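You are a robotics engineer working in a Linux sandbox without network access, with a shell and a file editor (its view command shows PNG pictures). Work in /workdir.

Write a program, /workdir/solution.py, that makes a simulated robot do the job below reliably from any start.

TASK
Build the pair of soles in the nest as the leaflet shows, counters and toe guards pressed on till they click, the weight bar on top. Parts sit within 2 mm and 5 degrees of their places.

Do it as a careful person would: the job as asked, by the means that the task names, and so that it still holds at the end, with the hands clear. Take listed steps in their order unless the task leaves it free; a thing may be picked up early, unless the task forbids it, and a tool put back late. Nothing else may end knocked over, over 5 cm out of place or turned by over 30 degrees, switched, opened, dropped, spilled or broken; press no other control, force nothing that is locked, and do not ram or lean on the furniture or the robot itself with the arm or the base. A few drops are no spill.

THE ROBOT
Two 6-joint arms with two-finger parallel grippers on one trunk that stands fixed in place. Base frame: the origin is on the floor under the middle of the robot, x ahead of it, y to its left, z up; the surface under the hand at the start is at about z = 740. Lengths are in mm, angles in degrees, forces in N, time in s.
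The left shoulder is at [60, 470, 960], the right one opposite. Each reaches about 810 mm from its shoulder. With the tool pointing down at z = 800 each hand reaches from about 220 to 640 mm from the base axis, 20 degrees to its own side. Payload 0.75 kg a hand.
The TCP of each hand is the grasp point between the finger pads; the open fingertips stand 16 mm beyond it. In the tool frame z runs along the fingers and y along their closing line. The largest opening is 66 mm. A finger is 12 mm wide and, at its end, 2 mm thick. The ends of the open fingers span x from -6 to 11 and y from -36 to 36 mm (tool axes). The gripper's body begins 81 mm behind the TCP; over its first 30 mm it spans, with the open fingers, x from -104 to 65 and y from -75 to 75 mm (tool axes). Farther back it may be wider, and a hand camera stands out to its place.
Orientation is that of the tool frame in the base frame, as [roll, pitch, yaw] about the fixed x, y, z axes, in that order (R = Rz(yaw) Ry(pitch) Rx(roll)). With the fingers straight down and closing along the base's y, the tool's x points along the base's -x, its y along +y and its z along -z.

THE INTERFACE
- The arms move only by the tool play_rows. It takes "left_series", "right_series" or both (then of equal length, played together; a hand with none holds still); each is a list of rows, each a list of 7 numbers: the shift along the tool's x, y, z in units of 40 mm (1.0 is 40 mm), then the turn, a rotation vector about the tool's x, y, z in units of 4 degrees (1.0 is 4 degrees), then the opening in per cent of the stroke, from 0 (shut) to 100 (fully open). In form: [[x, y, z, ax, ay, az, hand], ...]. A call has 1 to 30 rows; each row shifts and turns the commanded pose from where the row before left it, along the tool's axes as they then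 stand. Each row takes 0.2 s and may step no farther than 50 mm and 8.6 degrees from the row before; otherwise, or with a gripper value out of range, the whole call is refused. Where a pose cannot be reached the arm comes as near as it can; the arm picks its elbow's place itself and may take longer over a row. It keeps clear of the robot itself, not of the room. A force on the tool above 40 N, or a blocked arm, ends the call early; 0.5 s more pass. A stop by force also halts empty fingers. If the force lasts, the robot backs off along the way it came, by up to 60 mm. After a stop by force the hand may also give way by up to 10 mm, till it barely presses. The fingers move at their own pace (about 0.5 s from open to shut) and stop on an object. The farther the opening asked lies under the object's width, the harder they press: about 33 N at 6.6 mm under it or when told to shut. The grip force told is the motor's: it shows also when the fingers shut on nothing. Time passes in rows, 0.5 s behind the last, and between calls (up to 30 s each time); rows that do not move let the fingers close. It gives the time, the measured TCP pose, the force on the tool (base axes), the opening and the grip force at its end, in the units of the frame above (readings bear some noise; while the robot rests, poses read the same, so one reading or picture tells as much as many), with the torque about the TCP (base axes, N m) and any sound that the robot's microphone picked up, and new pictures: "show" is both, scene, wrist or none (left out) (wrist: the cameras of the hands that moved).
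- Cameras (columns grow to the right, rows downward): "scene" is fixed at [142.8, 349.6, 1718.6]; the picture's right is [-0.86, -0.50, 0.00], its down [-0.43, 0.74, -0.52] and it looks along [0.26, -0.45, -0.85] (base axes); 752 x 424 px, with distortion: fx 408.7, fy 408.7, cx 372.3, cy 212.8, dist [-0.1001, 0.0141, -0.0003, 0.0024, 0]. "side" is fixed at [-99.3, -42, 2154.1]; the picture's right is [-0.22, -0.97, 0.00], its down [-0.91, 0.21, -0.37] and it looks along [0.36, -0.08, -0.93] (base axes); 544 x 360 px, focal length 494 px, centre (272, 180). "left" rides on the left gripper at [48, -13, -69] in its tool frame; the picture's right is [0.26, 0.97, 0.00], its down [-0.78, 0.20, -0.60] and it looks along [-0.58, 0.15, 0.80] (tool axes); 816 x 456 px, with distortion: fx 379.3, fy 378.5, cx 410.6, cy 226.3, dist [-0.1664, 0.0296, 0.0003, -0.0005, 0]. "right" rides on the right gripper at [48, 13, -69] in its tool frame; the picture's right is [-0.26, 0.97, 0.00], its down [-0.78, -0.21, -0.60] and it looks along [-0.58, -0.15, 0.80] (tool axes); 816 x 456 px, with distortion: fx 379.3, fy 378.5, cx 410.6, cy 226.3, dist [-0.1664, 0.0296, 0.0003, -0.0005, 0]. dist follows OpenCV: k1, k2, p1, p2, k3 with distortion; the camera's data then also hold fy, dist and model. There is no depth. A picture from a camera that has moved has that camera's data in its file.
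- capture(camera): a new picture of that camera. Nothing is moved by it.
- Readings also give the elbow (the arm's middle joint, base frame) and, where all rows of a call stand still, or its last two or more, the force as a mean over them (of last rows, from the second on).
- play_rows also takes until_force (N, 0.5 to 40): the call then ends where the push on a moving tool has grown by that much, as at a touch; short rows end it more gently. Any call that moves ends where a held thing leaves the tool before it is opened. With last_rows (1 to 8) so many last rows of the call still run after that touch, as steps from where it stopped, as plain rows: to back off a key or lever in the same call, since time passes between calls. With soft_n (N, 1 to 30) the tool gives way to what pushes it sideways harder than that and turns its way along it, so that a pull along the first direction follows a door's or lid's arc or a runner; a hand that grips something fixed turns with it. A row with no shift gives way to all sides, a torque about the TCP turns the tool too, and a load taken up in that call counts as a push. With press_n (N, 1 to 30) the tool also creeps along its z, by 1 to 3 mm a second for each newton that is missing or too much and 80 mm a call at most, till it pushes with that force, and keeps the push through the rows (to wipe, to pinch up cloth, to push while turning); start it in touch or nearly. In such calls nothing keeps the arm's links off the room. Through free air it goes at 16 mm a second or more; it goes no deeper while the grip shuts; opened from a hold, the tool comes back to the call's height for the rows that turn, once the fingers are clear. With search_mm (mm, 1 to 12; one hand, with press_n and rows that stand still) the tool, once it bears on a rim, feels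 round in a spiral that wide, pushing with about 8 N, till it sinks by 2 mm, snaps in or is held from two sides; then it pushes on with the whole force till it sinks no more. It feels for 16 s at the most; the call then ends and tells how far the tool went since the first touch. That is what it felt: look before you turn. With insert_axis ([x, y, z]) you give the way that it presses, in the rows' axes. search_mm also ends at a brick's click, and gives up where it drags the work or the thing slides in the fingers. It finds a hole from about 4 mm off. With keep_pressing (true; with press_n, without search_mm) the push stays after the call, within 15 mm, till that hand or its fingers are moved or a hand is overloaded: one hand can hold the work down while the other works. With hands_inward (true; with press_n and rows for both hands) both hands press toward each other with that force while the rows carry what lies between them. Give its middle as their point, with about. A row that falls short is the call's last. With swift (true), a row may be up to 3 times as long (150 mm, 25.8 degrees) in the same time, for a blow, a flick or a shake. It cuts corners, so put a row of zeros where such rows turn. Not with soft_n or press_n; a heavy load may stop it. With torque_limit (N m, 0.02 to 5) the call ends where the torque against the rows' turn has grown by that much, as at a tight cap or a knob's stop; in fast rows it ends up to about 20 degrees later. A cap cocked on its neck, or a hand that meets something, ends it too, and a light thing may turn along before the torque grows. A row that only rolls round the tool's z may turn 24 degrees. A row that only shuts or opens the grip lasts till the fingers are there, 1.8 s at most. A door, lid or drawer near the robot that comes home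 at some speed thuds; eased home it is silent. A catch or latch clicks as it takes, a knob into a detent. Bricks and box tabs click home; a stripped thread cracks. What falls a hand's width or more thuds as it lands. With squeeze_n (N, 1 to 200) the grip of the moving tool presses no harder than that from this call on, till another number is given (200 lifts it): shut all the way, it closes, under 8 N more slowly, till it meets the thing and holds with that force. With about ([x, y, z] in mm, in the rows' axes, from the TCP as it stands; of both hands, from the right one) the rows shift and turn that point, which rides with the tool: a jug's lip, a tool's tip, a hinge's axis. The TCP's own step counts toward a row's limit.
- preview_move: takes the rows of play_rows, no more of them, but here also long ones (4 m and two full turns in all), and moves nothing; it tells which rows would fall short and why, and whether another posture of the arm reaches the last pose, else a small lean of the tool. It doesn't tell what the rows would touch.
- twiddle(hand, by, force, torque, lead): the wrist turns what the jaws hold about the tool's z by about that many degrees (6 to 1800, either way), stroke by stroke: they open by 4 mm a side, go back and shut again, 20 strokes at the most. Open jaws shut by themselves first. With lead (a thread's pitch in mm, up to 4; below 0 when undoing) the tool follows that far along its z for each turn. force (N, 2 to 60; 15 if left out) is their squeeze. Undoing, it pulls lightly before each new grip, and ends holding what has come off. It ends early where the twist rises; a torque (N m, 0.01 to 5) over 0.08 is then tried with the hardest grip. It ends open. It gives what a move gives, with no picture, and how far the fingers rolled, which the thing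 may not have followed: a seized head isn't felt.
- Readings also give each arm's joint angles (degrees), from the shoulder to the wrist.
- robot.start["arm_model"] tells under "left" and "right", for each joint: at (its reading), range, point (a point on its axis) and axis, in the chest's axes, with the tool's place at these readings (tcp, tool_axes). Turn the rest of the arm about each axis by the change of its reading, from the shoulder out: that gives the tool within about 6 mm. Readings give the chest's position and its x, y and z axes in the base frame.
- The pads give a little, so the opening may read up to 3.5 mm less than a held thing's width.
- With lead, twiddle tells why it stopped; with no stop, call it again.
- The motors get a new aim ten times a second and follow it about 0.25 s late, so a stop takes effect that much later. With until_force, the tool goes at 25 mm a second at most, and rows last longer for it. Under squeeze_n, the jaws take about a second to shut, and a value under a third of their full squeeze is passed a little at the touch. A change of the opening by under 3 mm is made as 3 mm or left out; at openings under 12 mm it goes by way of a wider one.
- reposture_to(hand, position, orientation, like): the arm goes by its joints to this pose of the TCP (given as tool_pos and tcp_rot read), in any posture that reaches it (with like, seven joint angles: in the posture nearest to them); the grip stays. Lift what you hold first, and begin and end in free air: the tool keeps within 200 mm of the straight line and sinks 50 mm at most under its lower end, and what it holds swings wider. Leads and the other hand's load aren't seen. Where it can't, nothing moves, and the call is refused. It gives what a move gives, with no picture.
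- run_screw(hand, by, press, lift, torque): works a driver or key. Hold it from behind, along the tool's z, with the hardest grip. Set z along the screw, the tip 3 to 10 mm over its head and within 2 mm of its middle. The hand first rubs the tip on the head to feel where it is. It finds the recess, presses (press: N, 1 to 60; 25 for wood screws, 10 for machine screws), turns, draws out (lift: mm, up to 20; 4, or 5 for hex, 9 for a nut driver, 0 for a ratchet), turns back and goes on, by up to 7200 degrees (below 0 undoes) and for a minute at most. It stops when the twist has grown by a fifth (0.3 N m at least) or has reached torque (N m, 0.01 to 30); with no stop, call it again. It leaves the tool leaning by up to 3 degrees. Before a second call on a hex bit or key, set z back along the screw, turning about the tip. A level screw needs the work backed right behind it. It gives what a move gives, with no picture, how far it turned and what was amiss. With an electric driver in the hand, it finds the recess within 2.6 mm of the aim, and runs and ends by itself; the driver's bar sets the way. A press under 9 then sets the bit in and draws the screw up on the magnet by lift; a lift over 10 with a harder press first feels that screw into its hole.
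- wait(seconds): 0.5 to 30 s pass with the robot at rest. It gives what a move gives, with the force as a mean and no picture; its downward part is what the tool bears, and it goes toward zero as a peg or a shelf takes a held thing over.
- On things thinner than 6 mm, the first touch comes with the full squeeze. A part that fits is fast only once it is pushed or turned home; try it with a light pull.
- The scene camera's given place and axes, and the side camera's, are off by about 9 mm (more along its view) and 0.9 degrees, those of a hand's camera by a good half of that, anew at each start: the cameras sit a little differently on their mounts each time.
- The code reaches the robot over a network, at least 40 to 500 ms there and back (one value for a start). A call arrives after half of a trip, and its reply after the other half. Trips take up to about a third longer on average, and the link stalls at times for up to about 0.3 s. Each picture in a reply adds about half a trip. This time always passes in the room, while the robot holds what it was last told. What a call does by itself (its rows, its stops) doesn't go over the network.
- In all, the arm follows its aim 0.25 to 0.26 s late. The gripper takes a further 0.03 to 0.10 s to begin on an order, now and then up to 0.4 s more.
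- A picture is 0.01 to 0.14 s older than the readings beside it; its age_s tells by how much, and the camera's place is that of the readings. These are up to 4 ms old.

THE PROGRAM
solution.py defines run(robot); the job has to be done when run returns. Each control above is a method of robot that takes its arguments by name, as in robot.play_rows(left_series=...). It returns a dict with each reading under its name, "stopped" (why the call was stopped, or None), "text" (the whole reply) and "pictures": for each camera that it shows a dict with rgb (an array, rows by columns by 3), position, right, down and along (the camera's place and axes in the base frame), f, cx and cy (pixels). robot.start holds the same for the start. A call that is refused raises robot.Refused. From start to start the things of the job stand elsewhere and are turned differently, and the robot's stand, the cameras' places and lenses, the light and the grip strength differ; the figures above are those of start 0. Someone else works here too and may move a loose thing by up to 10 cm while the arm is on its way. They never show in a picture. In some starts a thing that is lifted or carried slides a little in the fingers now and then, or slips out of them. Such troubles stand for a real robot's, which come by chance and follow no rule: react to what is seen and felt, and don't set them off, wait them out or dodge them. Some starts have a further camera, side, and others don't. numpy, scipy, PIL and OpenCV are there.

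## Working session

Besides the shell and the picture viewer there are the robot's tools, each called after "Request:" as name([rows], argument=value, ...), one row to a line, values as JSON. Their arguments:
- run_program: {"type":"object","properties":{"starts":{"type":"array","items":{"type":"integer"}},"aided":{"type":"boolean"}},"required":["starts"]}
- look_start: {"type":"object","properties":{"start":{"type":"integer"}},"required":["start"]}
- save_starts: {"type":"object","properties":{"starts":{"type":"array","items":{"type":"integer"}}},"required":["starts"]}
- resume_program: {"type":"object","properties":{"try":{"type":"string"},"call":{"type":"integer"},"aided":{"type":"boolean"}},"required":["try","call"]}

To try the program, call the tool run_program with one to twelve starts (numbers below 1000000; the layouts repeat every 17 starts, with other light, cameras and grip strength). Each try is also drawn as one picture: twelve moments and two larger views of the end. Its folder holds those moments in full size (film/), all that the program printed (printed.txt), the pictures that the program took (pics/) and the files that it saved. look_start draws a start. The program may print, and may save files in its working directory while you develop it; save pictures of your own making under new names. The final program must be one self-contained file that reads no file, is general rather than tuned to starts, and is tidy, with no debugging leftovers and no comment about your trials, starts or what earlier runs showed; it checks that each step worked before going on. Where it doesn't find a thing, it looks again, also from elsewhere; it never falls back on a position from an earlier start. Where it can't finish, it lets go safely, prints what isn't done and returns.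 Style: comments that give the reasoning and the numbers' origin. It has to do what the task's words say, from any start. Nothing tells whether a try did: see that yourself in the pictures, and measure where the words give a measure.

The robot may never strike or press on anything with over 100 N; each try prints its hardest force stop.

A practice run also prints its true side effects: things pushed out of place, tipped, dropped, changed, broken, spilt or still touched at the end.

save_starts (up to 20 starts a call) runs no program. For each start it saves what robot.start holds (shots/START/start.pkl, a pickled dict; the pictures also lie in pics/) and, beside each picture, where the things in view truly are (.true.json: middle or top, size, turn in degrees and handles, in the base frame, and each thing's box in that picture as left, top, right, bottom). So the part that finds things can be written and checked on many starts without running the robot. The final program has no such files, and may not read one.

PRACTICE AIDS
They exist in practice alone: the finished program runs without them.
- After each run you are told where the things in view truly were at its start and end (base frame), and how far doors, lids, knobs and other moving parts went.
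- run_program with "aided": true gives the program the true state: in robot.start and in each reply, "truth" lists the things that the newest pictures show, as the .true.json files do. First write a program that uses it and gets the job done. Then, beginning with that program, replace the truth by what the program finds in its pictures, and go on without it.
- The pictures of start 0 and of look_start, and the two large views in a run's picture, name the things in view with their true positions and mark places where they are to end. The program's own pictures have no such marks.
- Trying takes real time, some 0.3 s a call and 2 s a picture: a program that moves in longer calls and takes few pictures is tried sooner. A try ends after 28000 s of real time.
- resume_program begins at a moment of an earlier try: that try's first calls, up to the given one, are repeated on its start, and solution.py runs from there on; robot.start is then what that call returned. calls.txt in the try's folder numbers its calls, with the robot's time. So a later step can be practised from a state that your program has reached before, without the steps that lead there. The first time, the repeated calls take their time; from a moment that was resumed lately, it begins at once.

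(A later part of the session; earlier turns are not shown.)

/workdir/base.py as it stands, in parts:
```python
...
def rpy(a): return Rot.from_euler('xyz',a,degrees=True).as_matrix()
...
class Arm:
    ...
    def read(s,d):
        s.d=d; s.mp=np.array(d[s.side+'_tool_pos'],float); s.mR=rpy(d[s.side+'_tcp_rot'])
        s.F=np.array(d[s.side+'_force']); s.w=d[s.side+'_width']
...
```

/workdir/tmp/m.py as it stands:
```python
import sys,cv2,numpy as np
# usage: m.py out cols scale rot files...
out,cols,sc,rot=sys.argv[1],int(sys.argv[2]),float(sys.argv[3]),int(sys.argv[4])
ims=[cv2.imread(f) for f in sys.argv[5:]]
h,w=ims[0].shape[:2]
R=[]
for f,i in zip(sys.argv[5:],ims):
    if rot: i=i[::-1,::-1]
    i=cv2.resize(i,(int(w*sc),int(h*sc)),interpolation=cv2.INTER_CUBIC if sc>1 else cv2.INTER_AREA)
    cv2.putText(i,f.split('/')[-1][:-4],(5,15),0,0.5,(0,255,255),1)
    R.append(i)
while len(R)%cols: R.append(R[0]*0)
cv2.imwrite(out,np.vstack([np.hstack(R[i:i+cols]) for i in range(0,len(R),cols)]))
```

```bash
cd /workdir/runs/004_start0; cut -c1-110 out.txt | awk '{printf "%s ",$1} END{print ""}'; cd pics; ls *.png | tr '\n' ' '; F=($(ls *.png | grep -v ^000)); python3 /workdir/tmp/m.py /workdir/tmp/a.png 3 0.66 0 ${F[@]:0:18};  python3 /workdir/tmp/m.py /workdir/tmp/b.png 3 0.66 0 ${F[@]:24:15}
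```

```text
fing fing fing fing fing fing lcounter lcounter lcounter ltoe ltoe ltoe ltoe lout lmid lins lins lball left fing fing fing fing fing fing nest nest nest nest nest nest bar bar bar rtoe rtoe rtoe rout rout rout rout rmid rmid rmid rmid rmid rins rins rins shank right rcounter rcounter rcounter 
000_left.png 000_right.png 000_scene.png 000_side.png 001_left.png 002_left.png 003_left.png 005_left.png 006_left.png 007_left.png 008_left.png 010_left.png 011_left.png 012_left.png 013_left.png 015_left.png 016_left.png 017_left.png 018_left.png 020_left.png 021_left.png 022_left.png 025_right.png 026_right.png 027_right.png 029_right.png 030_right.png 031_right.png 032_right.png 034_right.png 035_right.png 036_right.png 038_right.png 039_right.png 041_right.png 042_right.png 044_right.png 045_right.png 046_right.png 048_right.png 049_right.png 051_right.png 052_right.png 054_right.png 055_right.png 056_right.png 058_right.png 059_right.png 061_right.png 062_right.png 064_right.png 065_right.png 067_right.png 069_right.png 071_right.png 072_right.png 
```

View /workdir/tmp/a.png

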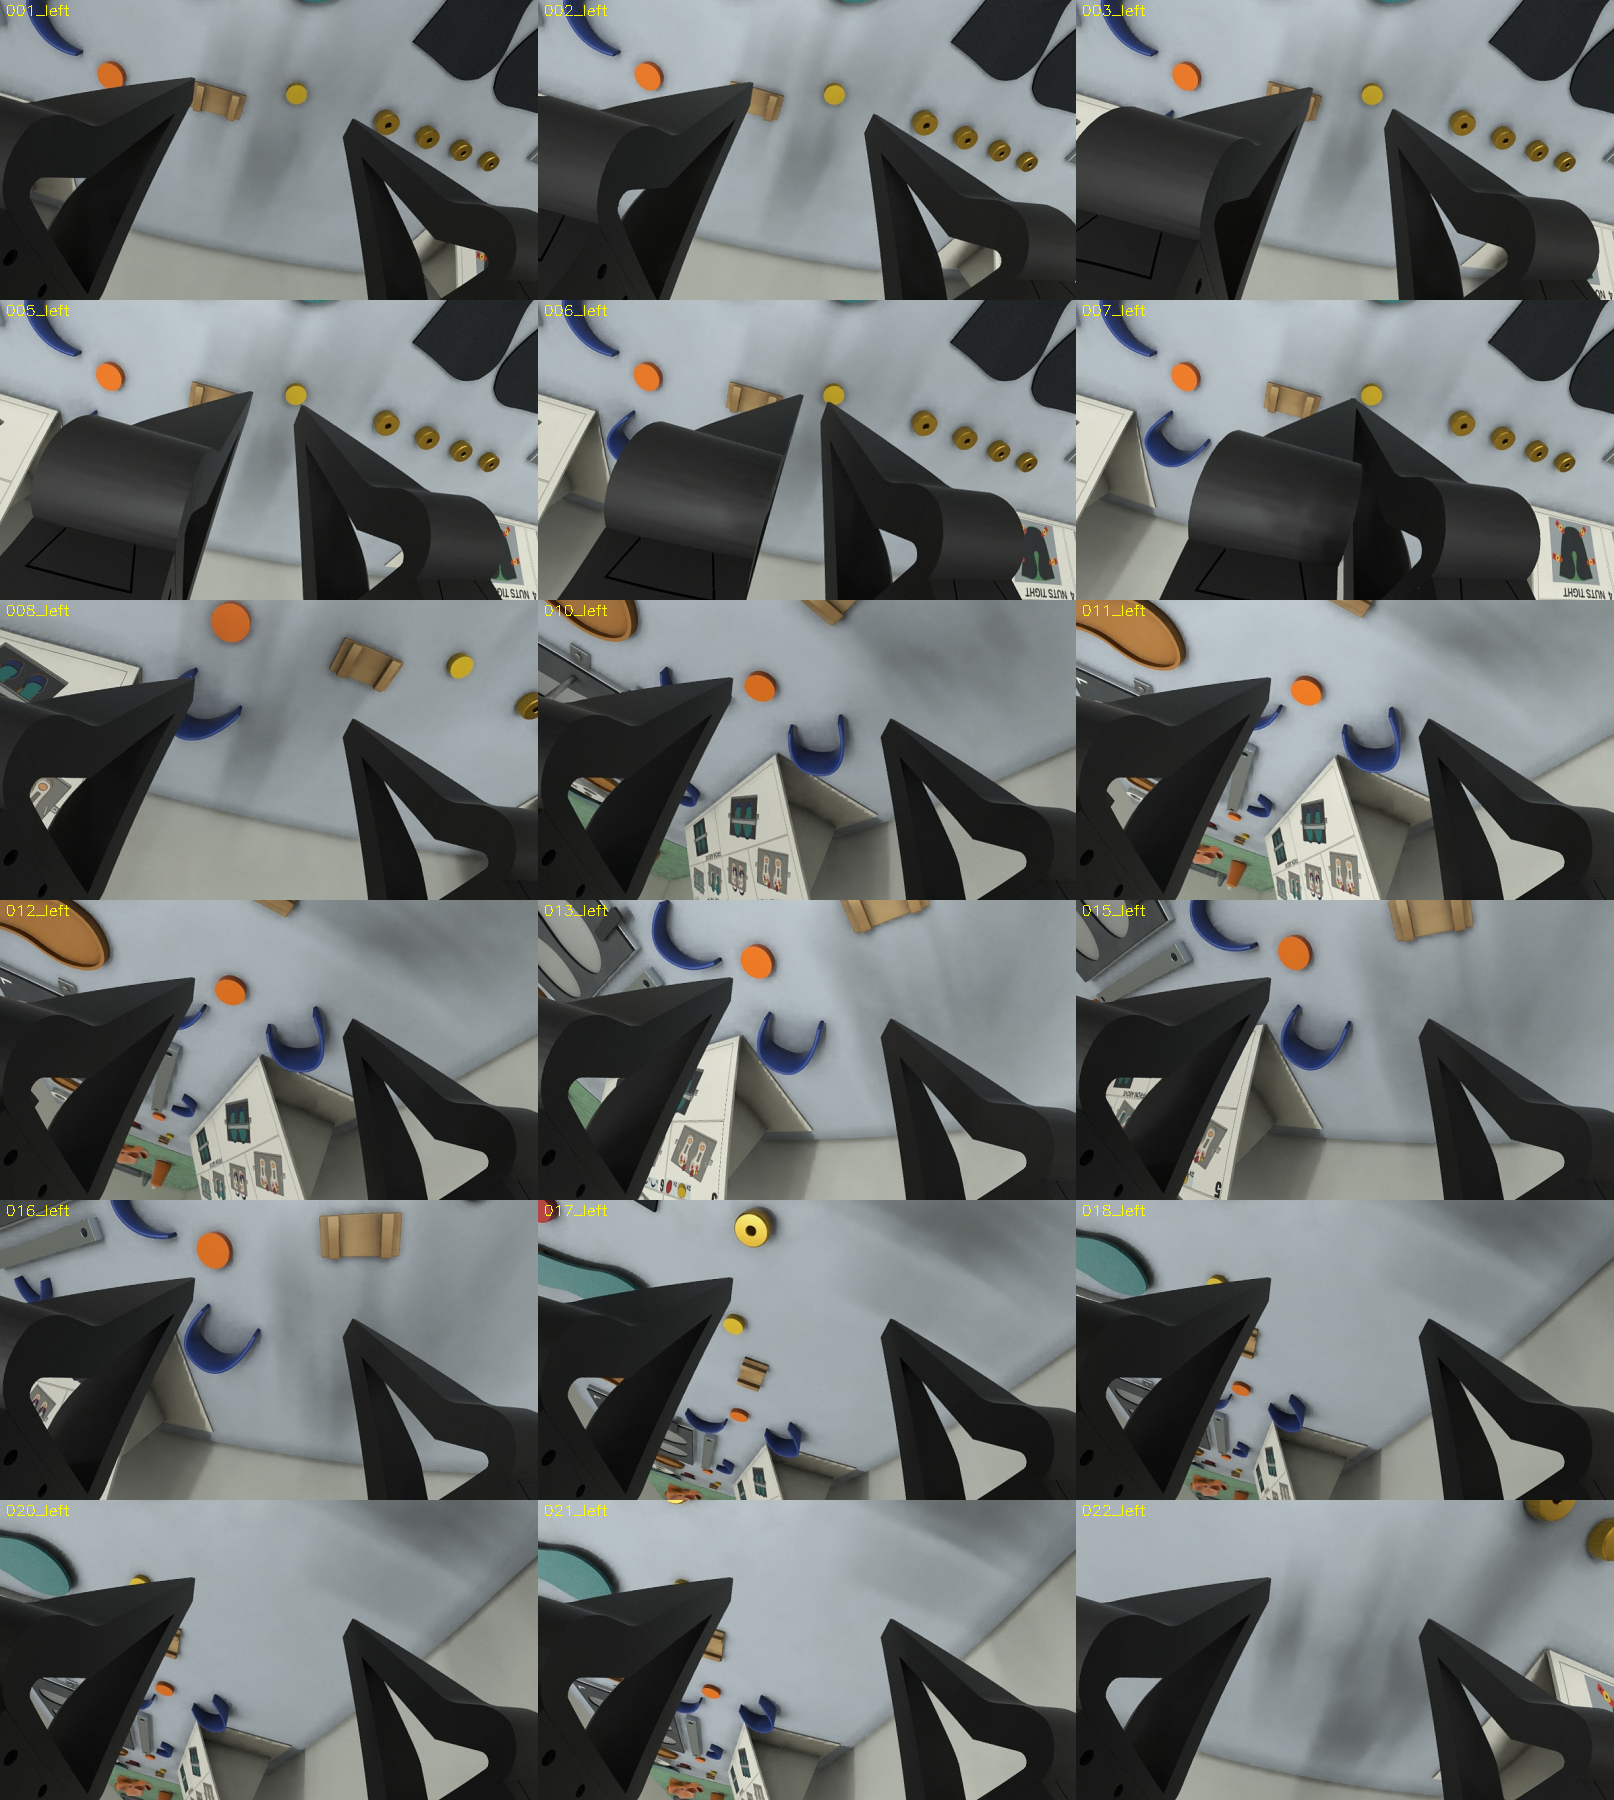

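View /workdir/tmp/b.png

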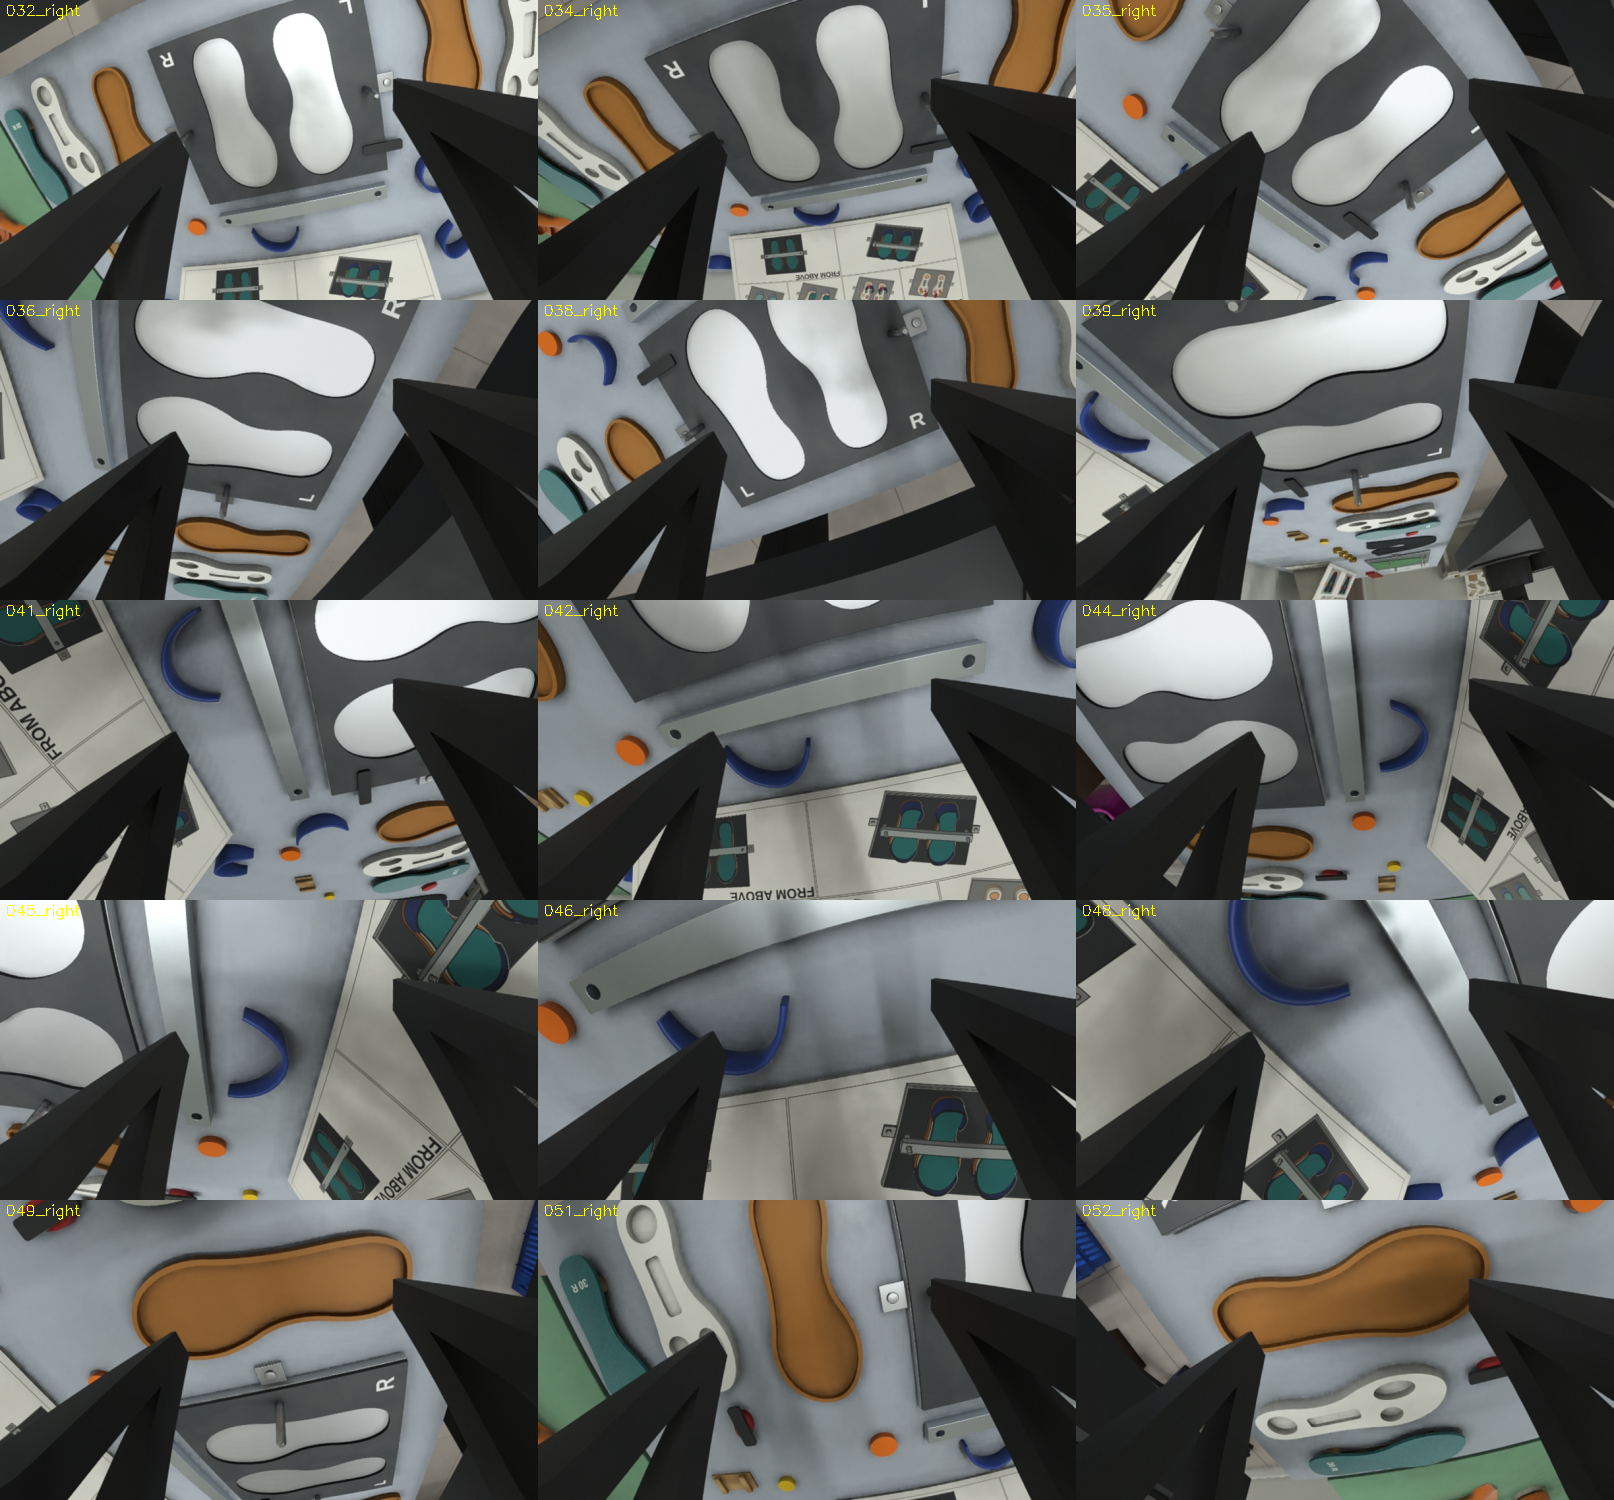

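```bash
cd /workdir/runs/004_start0; sed -n '1,10p' out.txt | cut -c1-150; awk '{print}' out.txt | sed -n '26,54p' | cut -c1-100 | awk 'NR%3==0'; cd pics; python3 -c "
import cv2,numpy as np
def g(f): return (255*(cv2.imread(f)/255.)**0.45).astype('u1')
a=[g('002_left.png'),g('006_left.png'),g('026_right.png'),g('030_right.png')]
cv2.imwrite('/workdir/tmp/a.png',np.vstack([np.hstack(a[:2]),np.hstack(a[2:])]))
"
```

```text
fing left t 2.5 cmd [480. 200. 900.] err [-0.2 -2.2  2.5] [-0.5 -0.   0. ] F [ 5.4 -4.8  3.3] w 66.0 None
fing left t 3.8 cmd [480. 200. 900.] err [-0.3 -2.2  1.8] [-0.5 -0.   0. ] F [ 3.8 -2.6  2.1] w 49.9 None
fing left t 5.2 cmd [480. 200. 900.] err [-0.3 -2.   1.6] [-0.5 -0.   0. ] F [ 2.9 -2.5  2. ] w 32.9 None
fing left t 6.5 cmd [480. 200. 900.] err [-0.4 -1.8  1.4] [-0.4 -0.   0. ] F [ 3.2 -2.5  1.8] w 20.1 None
fing left t 7.9 cmd [480. 200. 900.] err [-0.6 -1.6  1. ] [-0.4  0.1  0. ] F [ 2.4 -1.8  1.8] w 9.9 None
fing left t 9.4 cmd [480. 200. 900.] err [-0.6 -1.6  0.8] [-0.4  0.1  0. ] F [ 0.7 -0.2  0.3] w 0.0 None
lcounter left t 10.9 cmd [585.3  19.4 847.2] err [-36.4  64.9  22.8] [-0.7  5.6 -0. ] F [-8.3  7.5  0.1] w 66.0 None
lcounter left t 13.8 cmd [607.9  78.8 847.2] err [-37.9  62.1  20.7] [-0.4  5.2  0.2] F [-22.1  11.9  -2.3] w 66.0 None
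lcounter left t 14.8 cmd [671.4  77.9 847.2] err [-92.2  63.4  20.1] [ 2.3  5.1 58.8] F [-12.6   5.4   0.5] w 66.0 None
ltoe left t 15.7 cmd [528.4  21.1 834.9] err [ 50.9 120.   32.2] [-12.5  10.6  59.1] F [-10.4   7.    0.5] w 66.0 None
nest right t 46.1 cmd [ 316.6 -216.1  923.5] err [-1.3 -1.1  0.3] [-0.2 -0.5 -0.2] F [-6.9 -7.8 -2.3
nest right t 54.6 cmd [ 330.8 -293.9  865.7] err [ 0.2  0.2 -1.5] [-0.5  0.1  0.5] F [ 8.2  3.  -0.1
bar right t 63.2 cmd [ 531.3 -158.3  889.1] err [ 0.2 -2.5  0.6] [-0.2 -0.2  0. ] F [-18.9 -12.6  -2
rtoe right t 70.5 cmd [ 558.  -220.1  834.9] err [ -3.8  -1.3 -21.1] [-1.2  1.9 -0.2] F [14.3  7.6 -
rout right t 79.9 cmd [ 369. -384.  857.] err [0.6 0.1 1.1] [-0.2  0.3 -0.1] F [3.4 0.5 1.3] w 66.0 
rmid right t 86.6 cmd [ 337. -494.  862.] err [2.  0.9 4.8] [ 0.2 -0.7 -0.5] F [ 1.1 -0.2  6.5] w 66
rmid right t 95.2 cmd [ 308.4 -554.   853. ] err [-1.2  2.7  1. ] [ 0.5 -0.5 -0.5] F [-8.7  2.  -0.7
rins right t 104.1 cmd [ 358.  -563.1  849.9] err [1.6 0.8 2.7] [ 0.5 -0.5 -0.4] F [ 3.5 -0.3  3.4] 
rcounter right t 111.6 cmd [ 705.9 -492.2  859.7] err [-42.1 -14.1   8.3] [ 1.8  1.8 15.8] F [-11.9 
```

View /workdir/tmp/a.png

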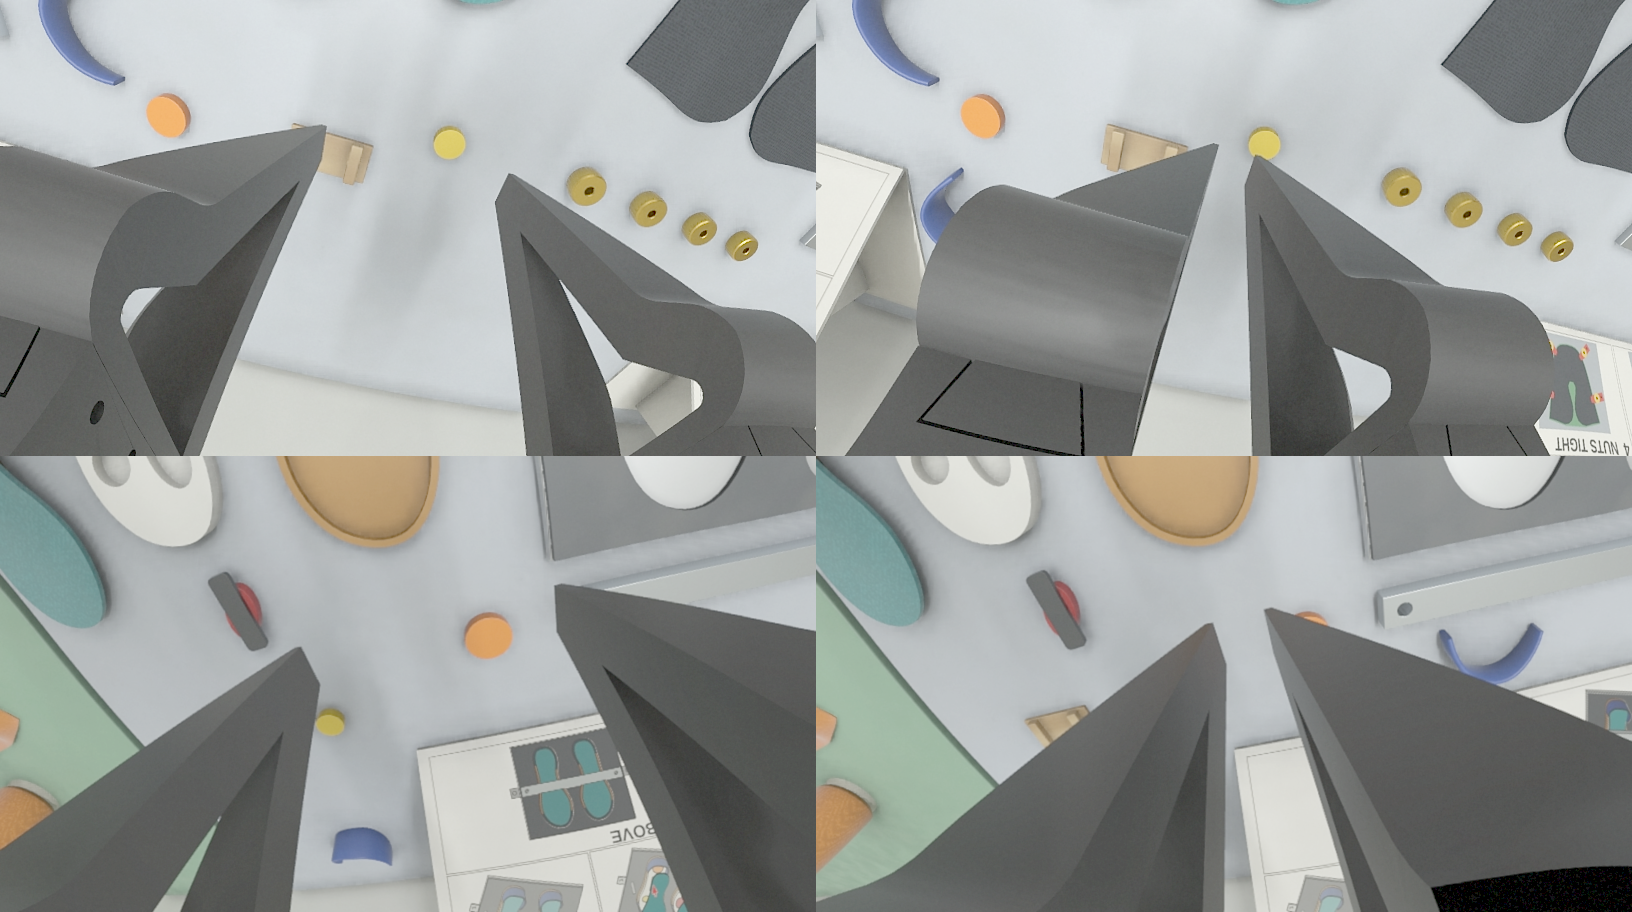

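```bash
cd /workdir; python3 -c "
import cv2,numpy as np
def g(f): return cv2.resize((255*(cv2.imread(f)/255.)**0.5).astype('u1'),None,fx=.4,fy=.4,interpolation=cv2.INTER_AREA)
cv2.imwrite('/workdir/tmp/a.png',np.vstack([np.hstack([g(f'shots/{i}/pics/000_{s}.png') for i in r]) for s in ('left','right') for r in (range(1,6),range(6,11))]))
"
```

```text
(no output)
```

View /workdir/tmp/a.png

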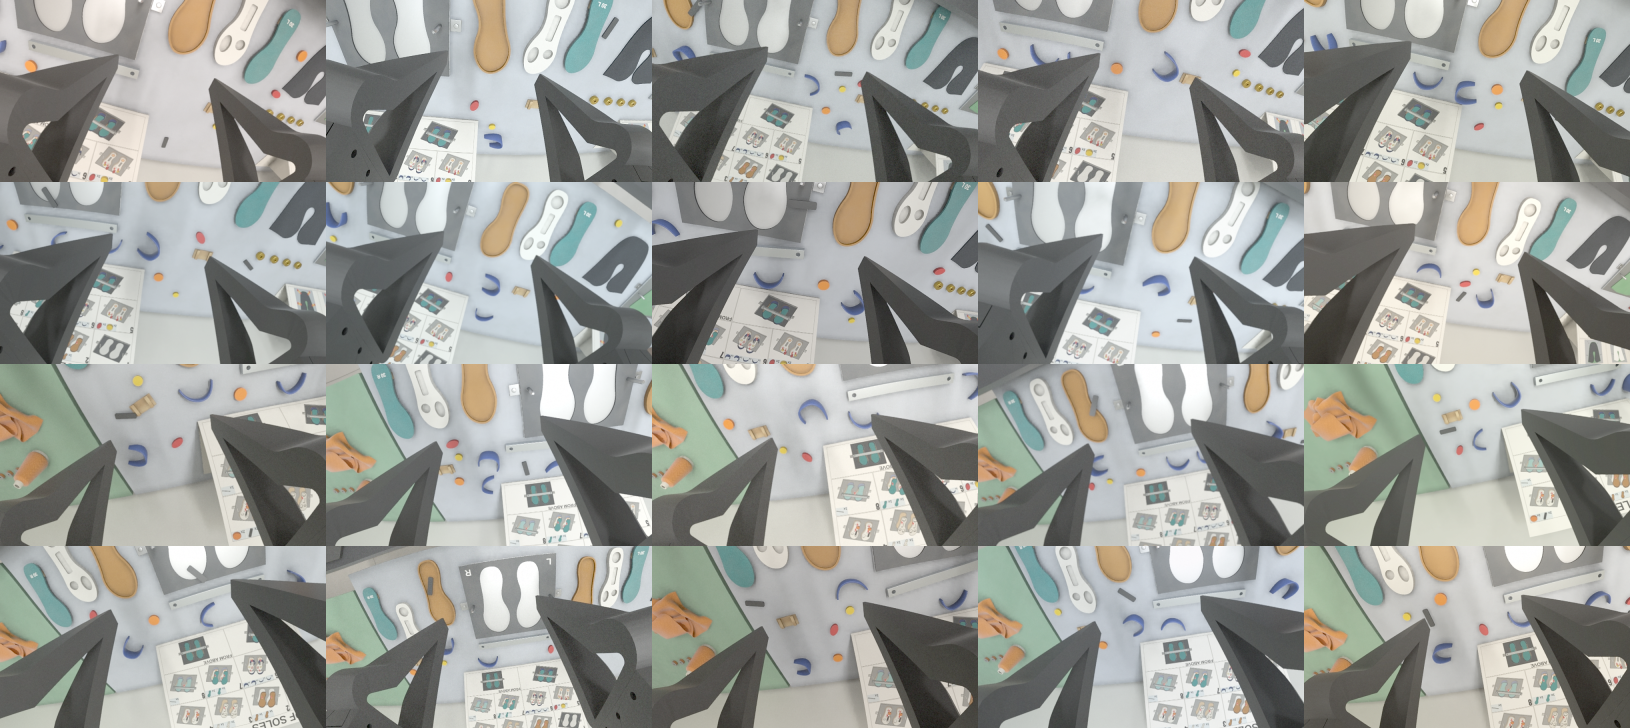

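```bash
cd /workdir; cat > tmp/eng.py <<'E'
exec(open('/workdir/base.py').read())
from scipy.optimize import least_squares
from scipy.ndimage import gaussian_filter1d
F,FY,CX,CY=379.3,378.5,410.6,226.3;K1,K2,P1,P2=-0.1664,0.0296,0.0003,-0.0005
def proj(X):
    x=X[...,0]/X[...,2];y=X[...,1]/X[...,2];r=x*x+y*y;g=1+K1*r+K2*r*r
    return np.stack([F*(x*g+2*P1*x*y+P2*(r+2*x*x))+CX,FY*(y*g+P1*(r+2*y*y)+2*P2*x*y)+CY],-1)
def T(R=np.eye(3),t=(0,0,0)):
    M=np.eye(4);M[:3,:3]=R;M[:3,3]=t;return M
def ex(v): return T(cv2.Rodrigues(np.array(v[3:],float))[0],v[:3])
def lg(M): return np.r_[M[:3,3],cv2.Rodrigues(M[:3,:3].copy())[0].ravel()]
def inv(M): return T(M[:3,:3].T,-M[:3,:3].T@M[:3,3])
def ap(M,P): return P@M[:3,:3].T+M[:3,3]
def tool(d,side): return T(rpy(d[side+'_tcp_rot']),d[side+'_tool_pos'])
def campose(p): return T(Rot.from_matrix(np.array([p['right'],p['down'],p['along']]).T).as_matrix(),p['position'])
def prof(im,uv,n,L,step=1.):
    t=np.arange(-L,L+1e-6,step);xy=(uv[:,None]+n[:,None]*t[None,:,None]).astype('f4')
    return t,cv2.remap(im,xy[...,0],xy[...,1],cv2.INTER_LINEAR,borderMode=cv2.BORDER_REPLICATE)
def peak(t,s):
    k=np.clip(s.argmax(1),1,s.shape[1]-2);i=np.arange(len(s));a,b,c=s[i,k-1],s[i,k],s[i,k+1]
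    return t[k]+(t[1]-t[0])*np.clip(0.5*(a-c)/np.minimum(a-2*b+c,-1e-9),-1,1),b
E
cat > tmp/fing.py <<'E'
exec(open('/workdir/tmp/eng.py').read())
np.set_printoptions(precision=3)
S=[pickle.load(open(f'shots/{i}/start.pkl','rb')) for i in range(17)]
NOM={}
for side in ('left','right'):
    Ms=[inv(tool(s,side))@campose(s['pictures'][side]) for s in S]
    NOM[side]=T(Rot.from_matrix([m[:3,:3] for m in Ms]).mean().as_matrix(),np.mean([m[:3,3] for m in Ms],0));print(side,NOM[side][:3].ravel())
cams=[(i,s) for i in range(17) for s in ('left','right')]
V=[(k,S[i]['pictures'][s]['rgb'],S[i][s+'_width']) for k,(i,s) in enumerate(cams)]
st,log=pickle.load(open('runs/004_start0/log.pkl','rb'))
for l in log:
    if l['tag']=='fing' and l['d'][l['side']+'_width']>30: V.append((int(l['side']=='right'),l['d']['pictures'][l['side']]['rgb'],l['d'][l['side']+'_width']))
V=[(k,cv2.GaussianBlur(im.astype('f4').mean(2),(0,0),0.8),w) for k,im,w in V]
def model(m,w):
    a0,a1,b0,b1,c0,c1,zs=m[:7];P=[];D=[];O=[]
    for s in (-1,1):
        d=np.linspace(2,45,22);P.append(np.c_[a0+a1*d+m[7]*(d/40)**2,s*w/2+0*d,16-d]);D.append(np.tile([a1,0,-1],(22,1)));O.append(np.tile([-1,0,0],(22,1)))
        x=np.linspace(-4.5,4.5,8);P.append(np.c_[x,s*w/2+0*x,16+zs*x]);D.append(np.tile([1,0,0],(8,1)));O.append(np.tile([0,0,1],(8,1)))
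        d=np.linspace(2,36,22);P.append(np.c_[b0+b1*d+m[8]*(d/40)**2,s*(w/2+c0+c1*d+m[9]*(d/40)**2),16-d]);D.append(np.tile([b1,s*c1,-1],(22,1)));O.append(np.tile([1,s,0],(22,1)))
    return np.vstack(P),np.vstack(D),np.vstack(O)
def geo(M,P,D,O):
    Mi=inv(M);uv=proj(ap(Mi,P));t=proj(ap(Mi,P+D*.01))-uv;n=np.c_[t[:,1],-t[:,0]];n/=np.linalg.norm(n,axis=1)[:,None]
    o=proj(ap(Mi,P+O*.01))-uv;return uv,n*np.sign((n*o).sum(1))[:,None]
m=np.array([-6,-.2,6,.35,2,.3,0,0,0,0]);X=np.zeros((34,6))
import os
if os.path.exists('tmp/fing.pkl'): m,X=pickle.load(open('tmp/fing.pkl','rb'))[:2]
def coarse(k):
    im,w=V[k][1:];P,D,O=model(m,w);uv,n=geo(NOM[cams[k][1]],P,D,O);Pc=ap(inv(NOM[cams[k][1]]),P)
    g=np.stack(np.meshgrid(np.arange(-15,15.1,1),np.arange(-15,15.1,1),np.arange(-22,22.1,2)),-1).reshape(-1,3)
    u=proj(Pc[None]-g[:,None]).astype('f4');li=np.log(im+10)
    a=cv2.remap(li,*(u+6*n).astype('f4').transpose(2,0,1),1,borderMode=1);b=cv2.remap(li,*(u-6*n).astype('f4').transpose(2,0,1),1,borderMode=1)
    return np.r_[g[np.clip(a-b,-.5,.8).sum(1).argmax()],0,0,0]
for it,L in enumerate((20,12,12,8,6,4,4,3)):
    if it in(0,2):
        for k in range(34): X[k]=coarse(k)
    C=[]
    for k,im,w in V:
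        uv,n=geo(NOM[cams[k][1]]@ex(X[k]),*model(m,w));t,p=prof(im,uv,n,L+2,.5)
        g=np.gradient(p,axis=1)*2;o,b=peak(t,g);ok=(b>8)&(uv[:,0]>8)&(uv[:,0]<808)&(uv[:,1]<448)&(abs(o)<L)
        C.append((uv+n*o[:,None],n,ok))
    def res(x):
        m=x[:10];X=x[10:].reshape(-1,6);r=[]
        for (k,im,w),(u,n,ok) in zip(V,C): r.append((((proj(ap(inv(NOM[cams[k][1]]@ex(X[k])),model(m,w)[0]))-u)*n).sum(1))[ok])
        return np.concatenate(r+[(X/[5,5,8,.008,.008,.008]).ravel()*.5,m[7:]*.5])
    r=least_squares(res,np.r_[m,X.ravel()],loss='soft_l1',f_scale=.5,x_scale='jac',max_nfev=6);m=r.x[:10];X=r.x[10:].reshape(-1,6)
    print(L,m,np.median(abs(r.fun)),np.mean([c[2].mean() for c in C]))
print('mean',X.mean(0)*[1,1,1,57,57,57],'std',X.std(0)*[1,1,1,57,57,57]);print(X[:2]*[1,1,1,57,57,57])
pickle.dump((m,X,NOM),open('tmp/fing.pkl','wb'))
R=np.array([np.where(ok,((proj(ap(inv(NOM[cams[k][1]]@ex(X[k])),model(m,w)[0]))-u)*n).sum(1),np.nan) for (k,im,w),(u,n,ok) in zip(V,C)])
np.set_printoptions(precision=1);print(np.nanmedian(R,0));print(np.nanmedian(abs(R),1))
E
time python3 tmp/fing.py
```

```text
left [  0.256  -0.776  -0.577  47.779   0.967   0.205   0.153 -12.629  -0.     -0.597   0.803 -69.011]
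right [ -0.256  -0.776  -0.577  47.784   0.967  -0.205  -0.153  12.805   0.     -0.597   0.803 -69.048]
20 [-5.42  -0.183  6.177  0.333  3.093  0.268  0.256  0.546 -1.599 -3.606] 1.6560323139266888 0.9423076923076923
12 [-5.533 -0.189  6.194  0.332  3.197  0.273  0.208  0.263 -1.608 -2.945] 0.9873472990090927 0.9163461538461538
12 [-4.604 -0.179  6.128  0.325  3.133  0.27   0.339  0.279 -1.906 -2.552] 1.174609500775141 0.9649038461538462
8 [-4.604 -0.179  6.128  0.325  3.133  0.27   0.339  0.279 -1.906 -2.552] 1.1352566033601663 0.9514423076923076
6 [-4.494 -0.179  6.117  0.324  3.077  0.269  0.432  0.151 -1.916 -2.272] 0.9520634566319908 0.915625
4 [-4.477 -0.179  6.115  0.324  3.068  0.269  0.461  0.108 -1.916 -2.209] 0.844719040929037 0.8526442307692307
4 [-4.211 -0.175  6.209  0.283  1.76   0.194  0.47   0.017 -1.507  6.558] 0.2748652875741694 0.8555288461538462
3 [-4.277 -0.175  6.264  0.282  1.914  0.193  0.447  0.065 -1.6    6.248] 0.3245497364712244 0.882451923076923
mean [-0.389  0.988  2.435 -0.385  0.041 -0.169] std [2.932 2.424 7.063 0.366 1.28  0.713]
[[ 1.317  2.995 -2.365 -0.418 -1.033 -1.028]
 [-4.596 -4.349 23.975 -0.664  0.479  0.501]]
[-0.4 -0.5 -0.4 -0.2 -0.3 -0.2 -0.3 -0.2 -0.2 -0.1 -0.1 -0.  -0.1  0.1  0.   0.1  0.1  0.1  0.1  0.2  0.2  0.2 -0.2 -2.5 -2.5 -2.3 -2.1 -1.2 -0.4  0.4  0.2  0.2  0.1  0.1  0.  -0.  -0.  -0.1  0.
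 -0.   0.   0.   0.   0.   0.1  0.2  0.2  0.4  0.4  0.4  0.4  0.5 -0.4 -0.4 -0.3 -0.3 -0.2 -0.2 -0.1 -0.3 -0.1 -0.1 -0.1 -0.  -0.  -0.  -0.   0.1  0.2  0.   0.2  0.1  0.1  0.2 -0.3 -2.5 -2.  -2.4
 -2.1 -1.2 -0.3  0.4  0.2  0.1  0.   0.  -0.1  0.  -0.   0.   0.  -0.   0.  -0.   0.1  0.2  0.2  0.2  0.3  0.3  0.3  0.4  0.5  0.5]
[0.4 0.4 0.2 0.3 0.2 0.3 0.2 0.3 0.2 0.4 0.2 0.3 0.2 0.3 0.2 0.2 0.3 0.2 0.3 0.2 0.3 0.2 0.3 0.3 0.2 0.2 0.2 0.3 1.1 0.4 0.2 0.4 0.4 0.3 0.4 0.5 1.2 0.4 0.8 1.6]
real	0m45.169s
user	0m48.880s
sys	0m1.948s
```

```bash
cd /workdir; cat > tmp/v.py <<'E'
exec(open('/workdir/tmp/fing.py').read().split('def coarse')[0].replace('print(side,NOM[side][:3].ravel())','0'))
out=[]
for j in (34,35,37,38):
    k,im,w=V[j];uv,n=geo(NOM[cams[k][1]]@ex(X[k]),*model(m,w))
    row=[]
    for c in (uv[26],uv[78]):
        x0,y0=int(c[0])-40,int(c[1])-35
        I=cv2.resize((255*(im[y0:y0+80,x0:x0+80]/255)**.4).astype('u1'),None,fx=5,fy=5,interpolation=cv2.INTER_CUBIC);I=cv2.cvtColor(I,8)
        for u in uv: cv2.circle(I,tuple(((u-[x0,y0]+.5)*5).astype(int).tolist()),2,(0,0,255),-1)
        row.append(I)
    out.append(np.vstack(row))
cv2.imwrite('tmp/a.png',np.hstack(out))
E
python3 tmp/v.py
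```

```text
(no output)
```

View /workdir/tmp/a.png

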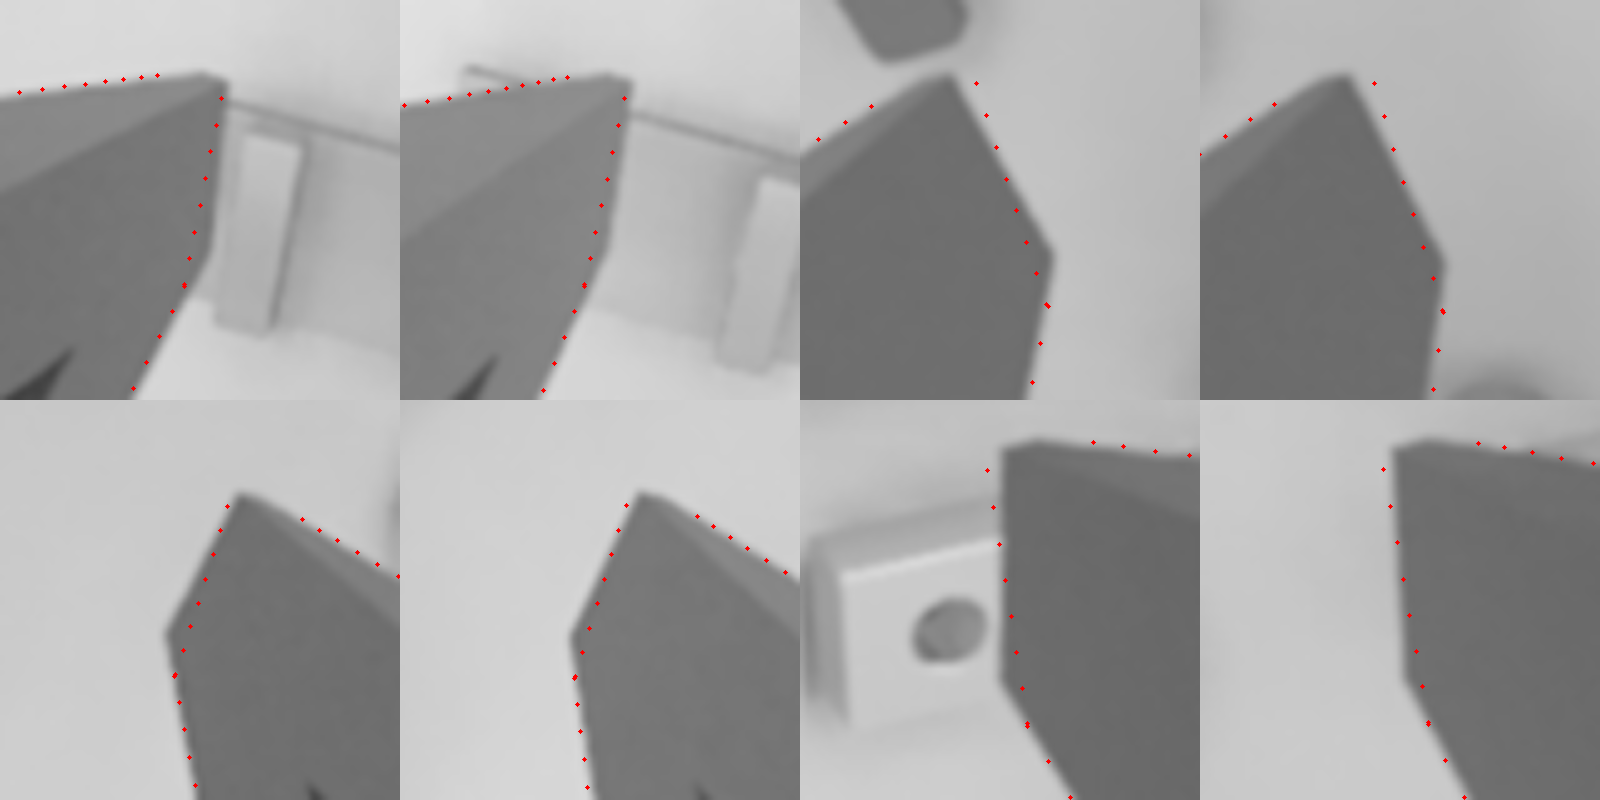

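```bash
cd /workdir; cat >> tmp/eng.py <<'E'
def lm(par,groups,its=5,c=.7,fixed=()):
    """par: dict name->array; groups: list of (keys, fn(*arrays)->residual, robust)"""
    keys=[k for k in par if k not in fixed];off=dict(zip(keys,np.cumsum([0]+[len(par[k]) for k in keys])));N=sum(len(par[k]) for k in keys)
    for it in range(its):
        H=np.eye(N)*1e-6;g=np.zeros(N);allr=[]
        for ks,fn,rob in groups:
            a=[par[k] for k in ks];r=fn(*a)
            if not len(r): continue
            J=[];idx=[]
            for i,k in enumerate(ks):
                if k in fixed: continue
                for j in range(len(a[i])):
                    b=list(a);b[i]=a[i].copy();b[i][j]+=1e-5;J.append((fn(*b)-r)/1e-5);idx.append(off[k]+j)
            if rob: allr.append(r)
            if not idx: continue
            J=np.array(J).T;w=1/(1+(r/c)**2) if rob else np.ones(len(r))
            H[np.ix_(idx,idx)]+=J.T@(J*w[:,None]);g[idx]+=J.T@(w*r)
        d=-np.linalg.solve(H+1e-6*np.diag(np.diag(H)),g)
        for k in keys: par[k]=par[k]+d[off[k]:off[k]+len(par[k])]
    sd=np.sqrt(np.diag(np.linalg.inv(H)))
    return np.concatenate(allr),{k:sd[off[k]:off[k]+len(par[k])] for k in keys}
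E
cat > tmp/fing2.py <<'E'
exec(open('/workdir/tmp/fing.py').read().split('def coarse')[0].replace('print(side,NOM[side][:3].ravel())','0').replace('>30','>15'))
def model(m,w):
    a0,a1,b0,b1,c0,c1,zs,y0,y1,qa,qb,qc=m;P=[];D=[];O=[]
    for s in (-1,1):
        d=np.linspace(1.5,48,24);P.append(np.c_[a0+a1*d+qa*(d/40)**2,s*(w/2+y0+y1*d),16+zs*a0-d]);D.append(np.tile([a1,0,-1],(24,1)));O.append(np.tile([-1,0,0],(24,1)))
        x=np.linspace(a0+1.3,b0-1.3,10);P.append(np.c_[x,s*(w/2+y0)+0*x,16+zs*x]);D.append(np.tile([1,0,0],(10,1)));O.append(np.tile([0,0,1],(10,1)))
        d=np.linspace(1.5,36,22);P.append(np.c_[b0+b1*d+qb*(d/40)**2,s*(w/2+y0+c0+c1*d+qc*(d/40)**2),16+zs*b0-d]);D.append(np.tile([b1,s*c1,-1],(22,1)));O.append(np.tile([1,s,0],(22,1)))
    return np.vstack(P),np.vstack(D),np.vstack(O)
par={k:X[k].copy() for k in range(34)};par['m']=np.array([-4.5,-.18,6.2,.29,2,.3,0,0,0,0,0,0])
for L in (10,10,8,6,4,4,3,3):
    G=[]
    for k,im,w in V:
        N0=NOM[cams[k][1]];M=N0@ex(par[k]);P,D,O=model(par['m'],w);uv,n=geo(M,P,D,O);t,p=prof(im,uv,n,L+2,.5)
        g=np.gradient(p,axis=1)*2;o,b=peak(t,g);ok=(b>6)&(uv[:,0]>8)&(uv[:,0]<808)&(uv[:,1]<448)&(abs(o)<L)
        ok&=~((np.sign(P[:,1])*M[1,3]>w/2-3)&(O[:,0]<1))
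        u=(uv+n*o[:,None])[ok]
        G.append(((k,'m'),lambda x,m,u=u,n=n[ok],ok=ok,N0=N0,w=w:((proj(ap(inv(N0@ex(x)),model(m,w)[0][ok]))-u)*n).sum(1),True))
    G+=[((k,),lambda x:.3*x/[4,4,8,.009,.009,.009],False) for k in range(34)]+[(('m',),lambda m:m[6:]*[30,.5,10,.3,.3,.3],False)]
    r,sd=lm(par,G,3,c=L/6);print(L,par['m'],np.median(abs(r)))
print(sd['m']*.3,sd[4]*.3*[1,1,1,57,57,57])
X=np.array([par[k] for k in range(34)]);m=par['m']
print('mean',X.mean(0)*[1,1,1,57,57,57],'std',X.std(0)*[1,1,1,57,57,57]);print(X[:2]*[1,1,1,57,57,57])
np.set_printoptions(precision=1);print(np.array([np.median(abs(g[1](par[g[0][0]],m))) for g in G[:len(V)]]))
pickle.dump((m,X,NOM),open('tmp/fing2.pkl','wb'))
E
time python3 tmp/fing2.py
```

```text
10 [-1.222 -0.344  8.572  0.209  1.987  0.431 -0.    -0.1    0.089  0.087 -0.131  0.088] 0.15456285741845055
10 [-1.163 -0.363  8.607  0.2    2.26   0.437 -0.006 -0.122  0.099  0.041  0.083 -0.318] 0.10958549653493813
8 [-1.174 -0.362  8.585  0.203  2.276  0.429 -0.005 -0.122  0.101 -0.019 -0.038  0.065] 0.11016459065330891
6 [-1.181 -0.362  8.588  0.203  2.26   0.428 -0.005 -0.117  0.101  0.001 -0.024  0.067] 0.10139749732262432
4 [-1.184 -0.361  8.581  0.204  2.271  0.426 -0.005 -0.111  0.1   -0.016 -0.054  0.134] 0.09594299872175532
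4 [-1.185 -0.362  8.587  0.203  2.255  0.428 -0.005 -0.111  0.1   -0.006 -0.032  0.065] 0.095381942731563
3 [-1.184 -0.362  8.575  0.204  2.285  0.425 -0.005 -0.11   0.1   -0.001 -0.068  0.182] 0.09561627725103336
3 [-1.183 -0.362  8.588  0.203  2.247  0.427 -0.005 -0.108  0.1    0.001 -0.048  0.122] 0.09161281221422661
[0.811 0.002 0.811 0.003 0.081 0.008 0.003 0.013 0.001 0.038 0.103 0.301] [0.242 0.621 0.472 0.099 0.073 0.023]
mean [-0.38   0.125 -0.537 -0.044  0.037 -0.083] std [2.358 2.647 7.436 0.272 0.364 0.304]
[[-1.123  2.183 -5.5   -0.071  0.472 -0.604]
 [-3.857 -5.368 22.046 -0.034 -0.436  0.21 ]]
[0.1 0.1 0.1 0.1 0.1 0.1 0.1 0.1 0.1 0.1 0.1 0.1 0.1 0.1 0.1 0.1 0.1 0.1 0.1 0.1 0.1 0.1 0.1 0.1 0.1 0.1 0.1 0.1 0.1 0.1 0.1 0.1 0.1 0.1 0.1 0.1 0.1 0.2 0.1 0.2 0.2 0.3]
real	0m4.117s
user	0m4.993s
sys	0m0.124s
```

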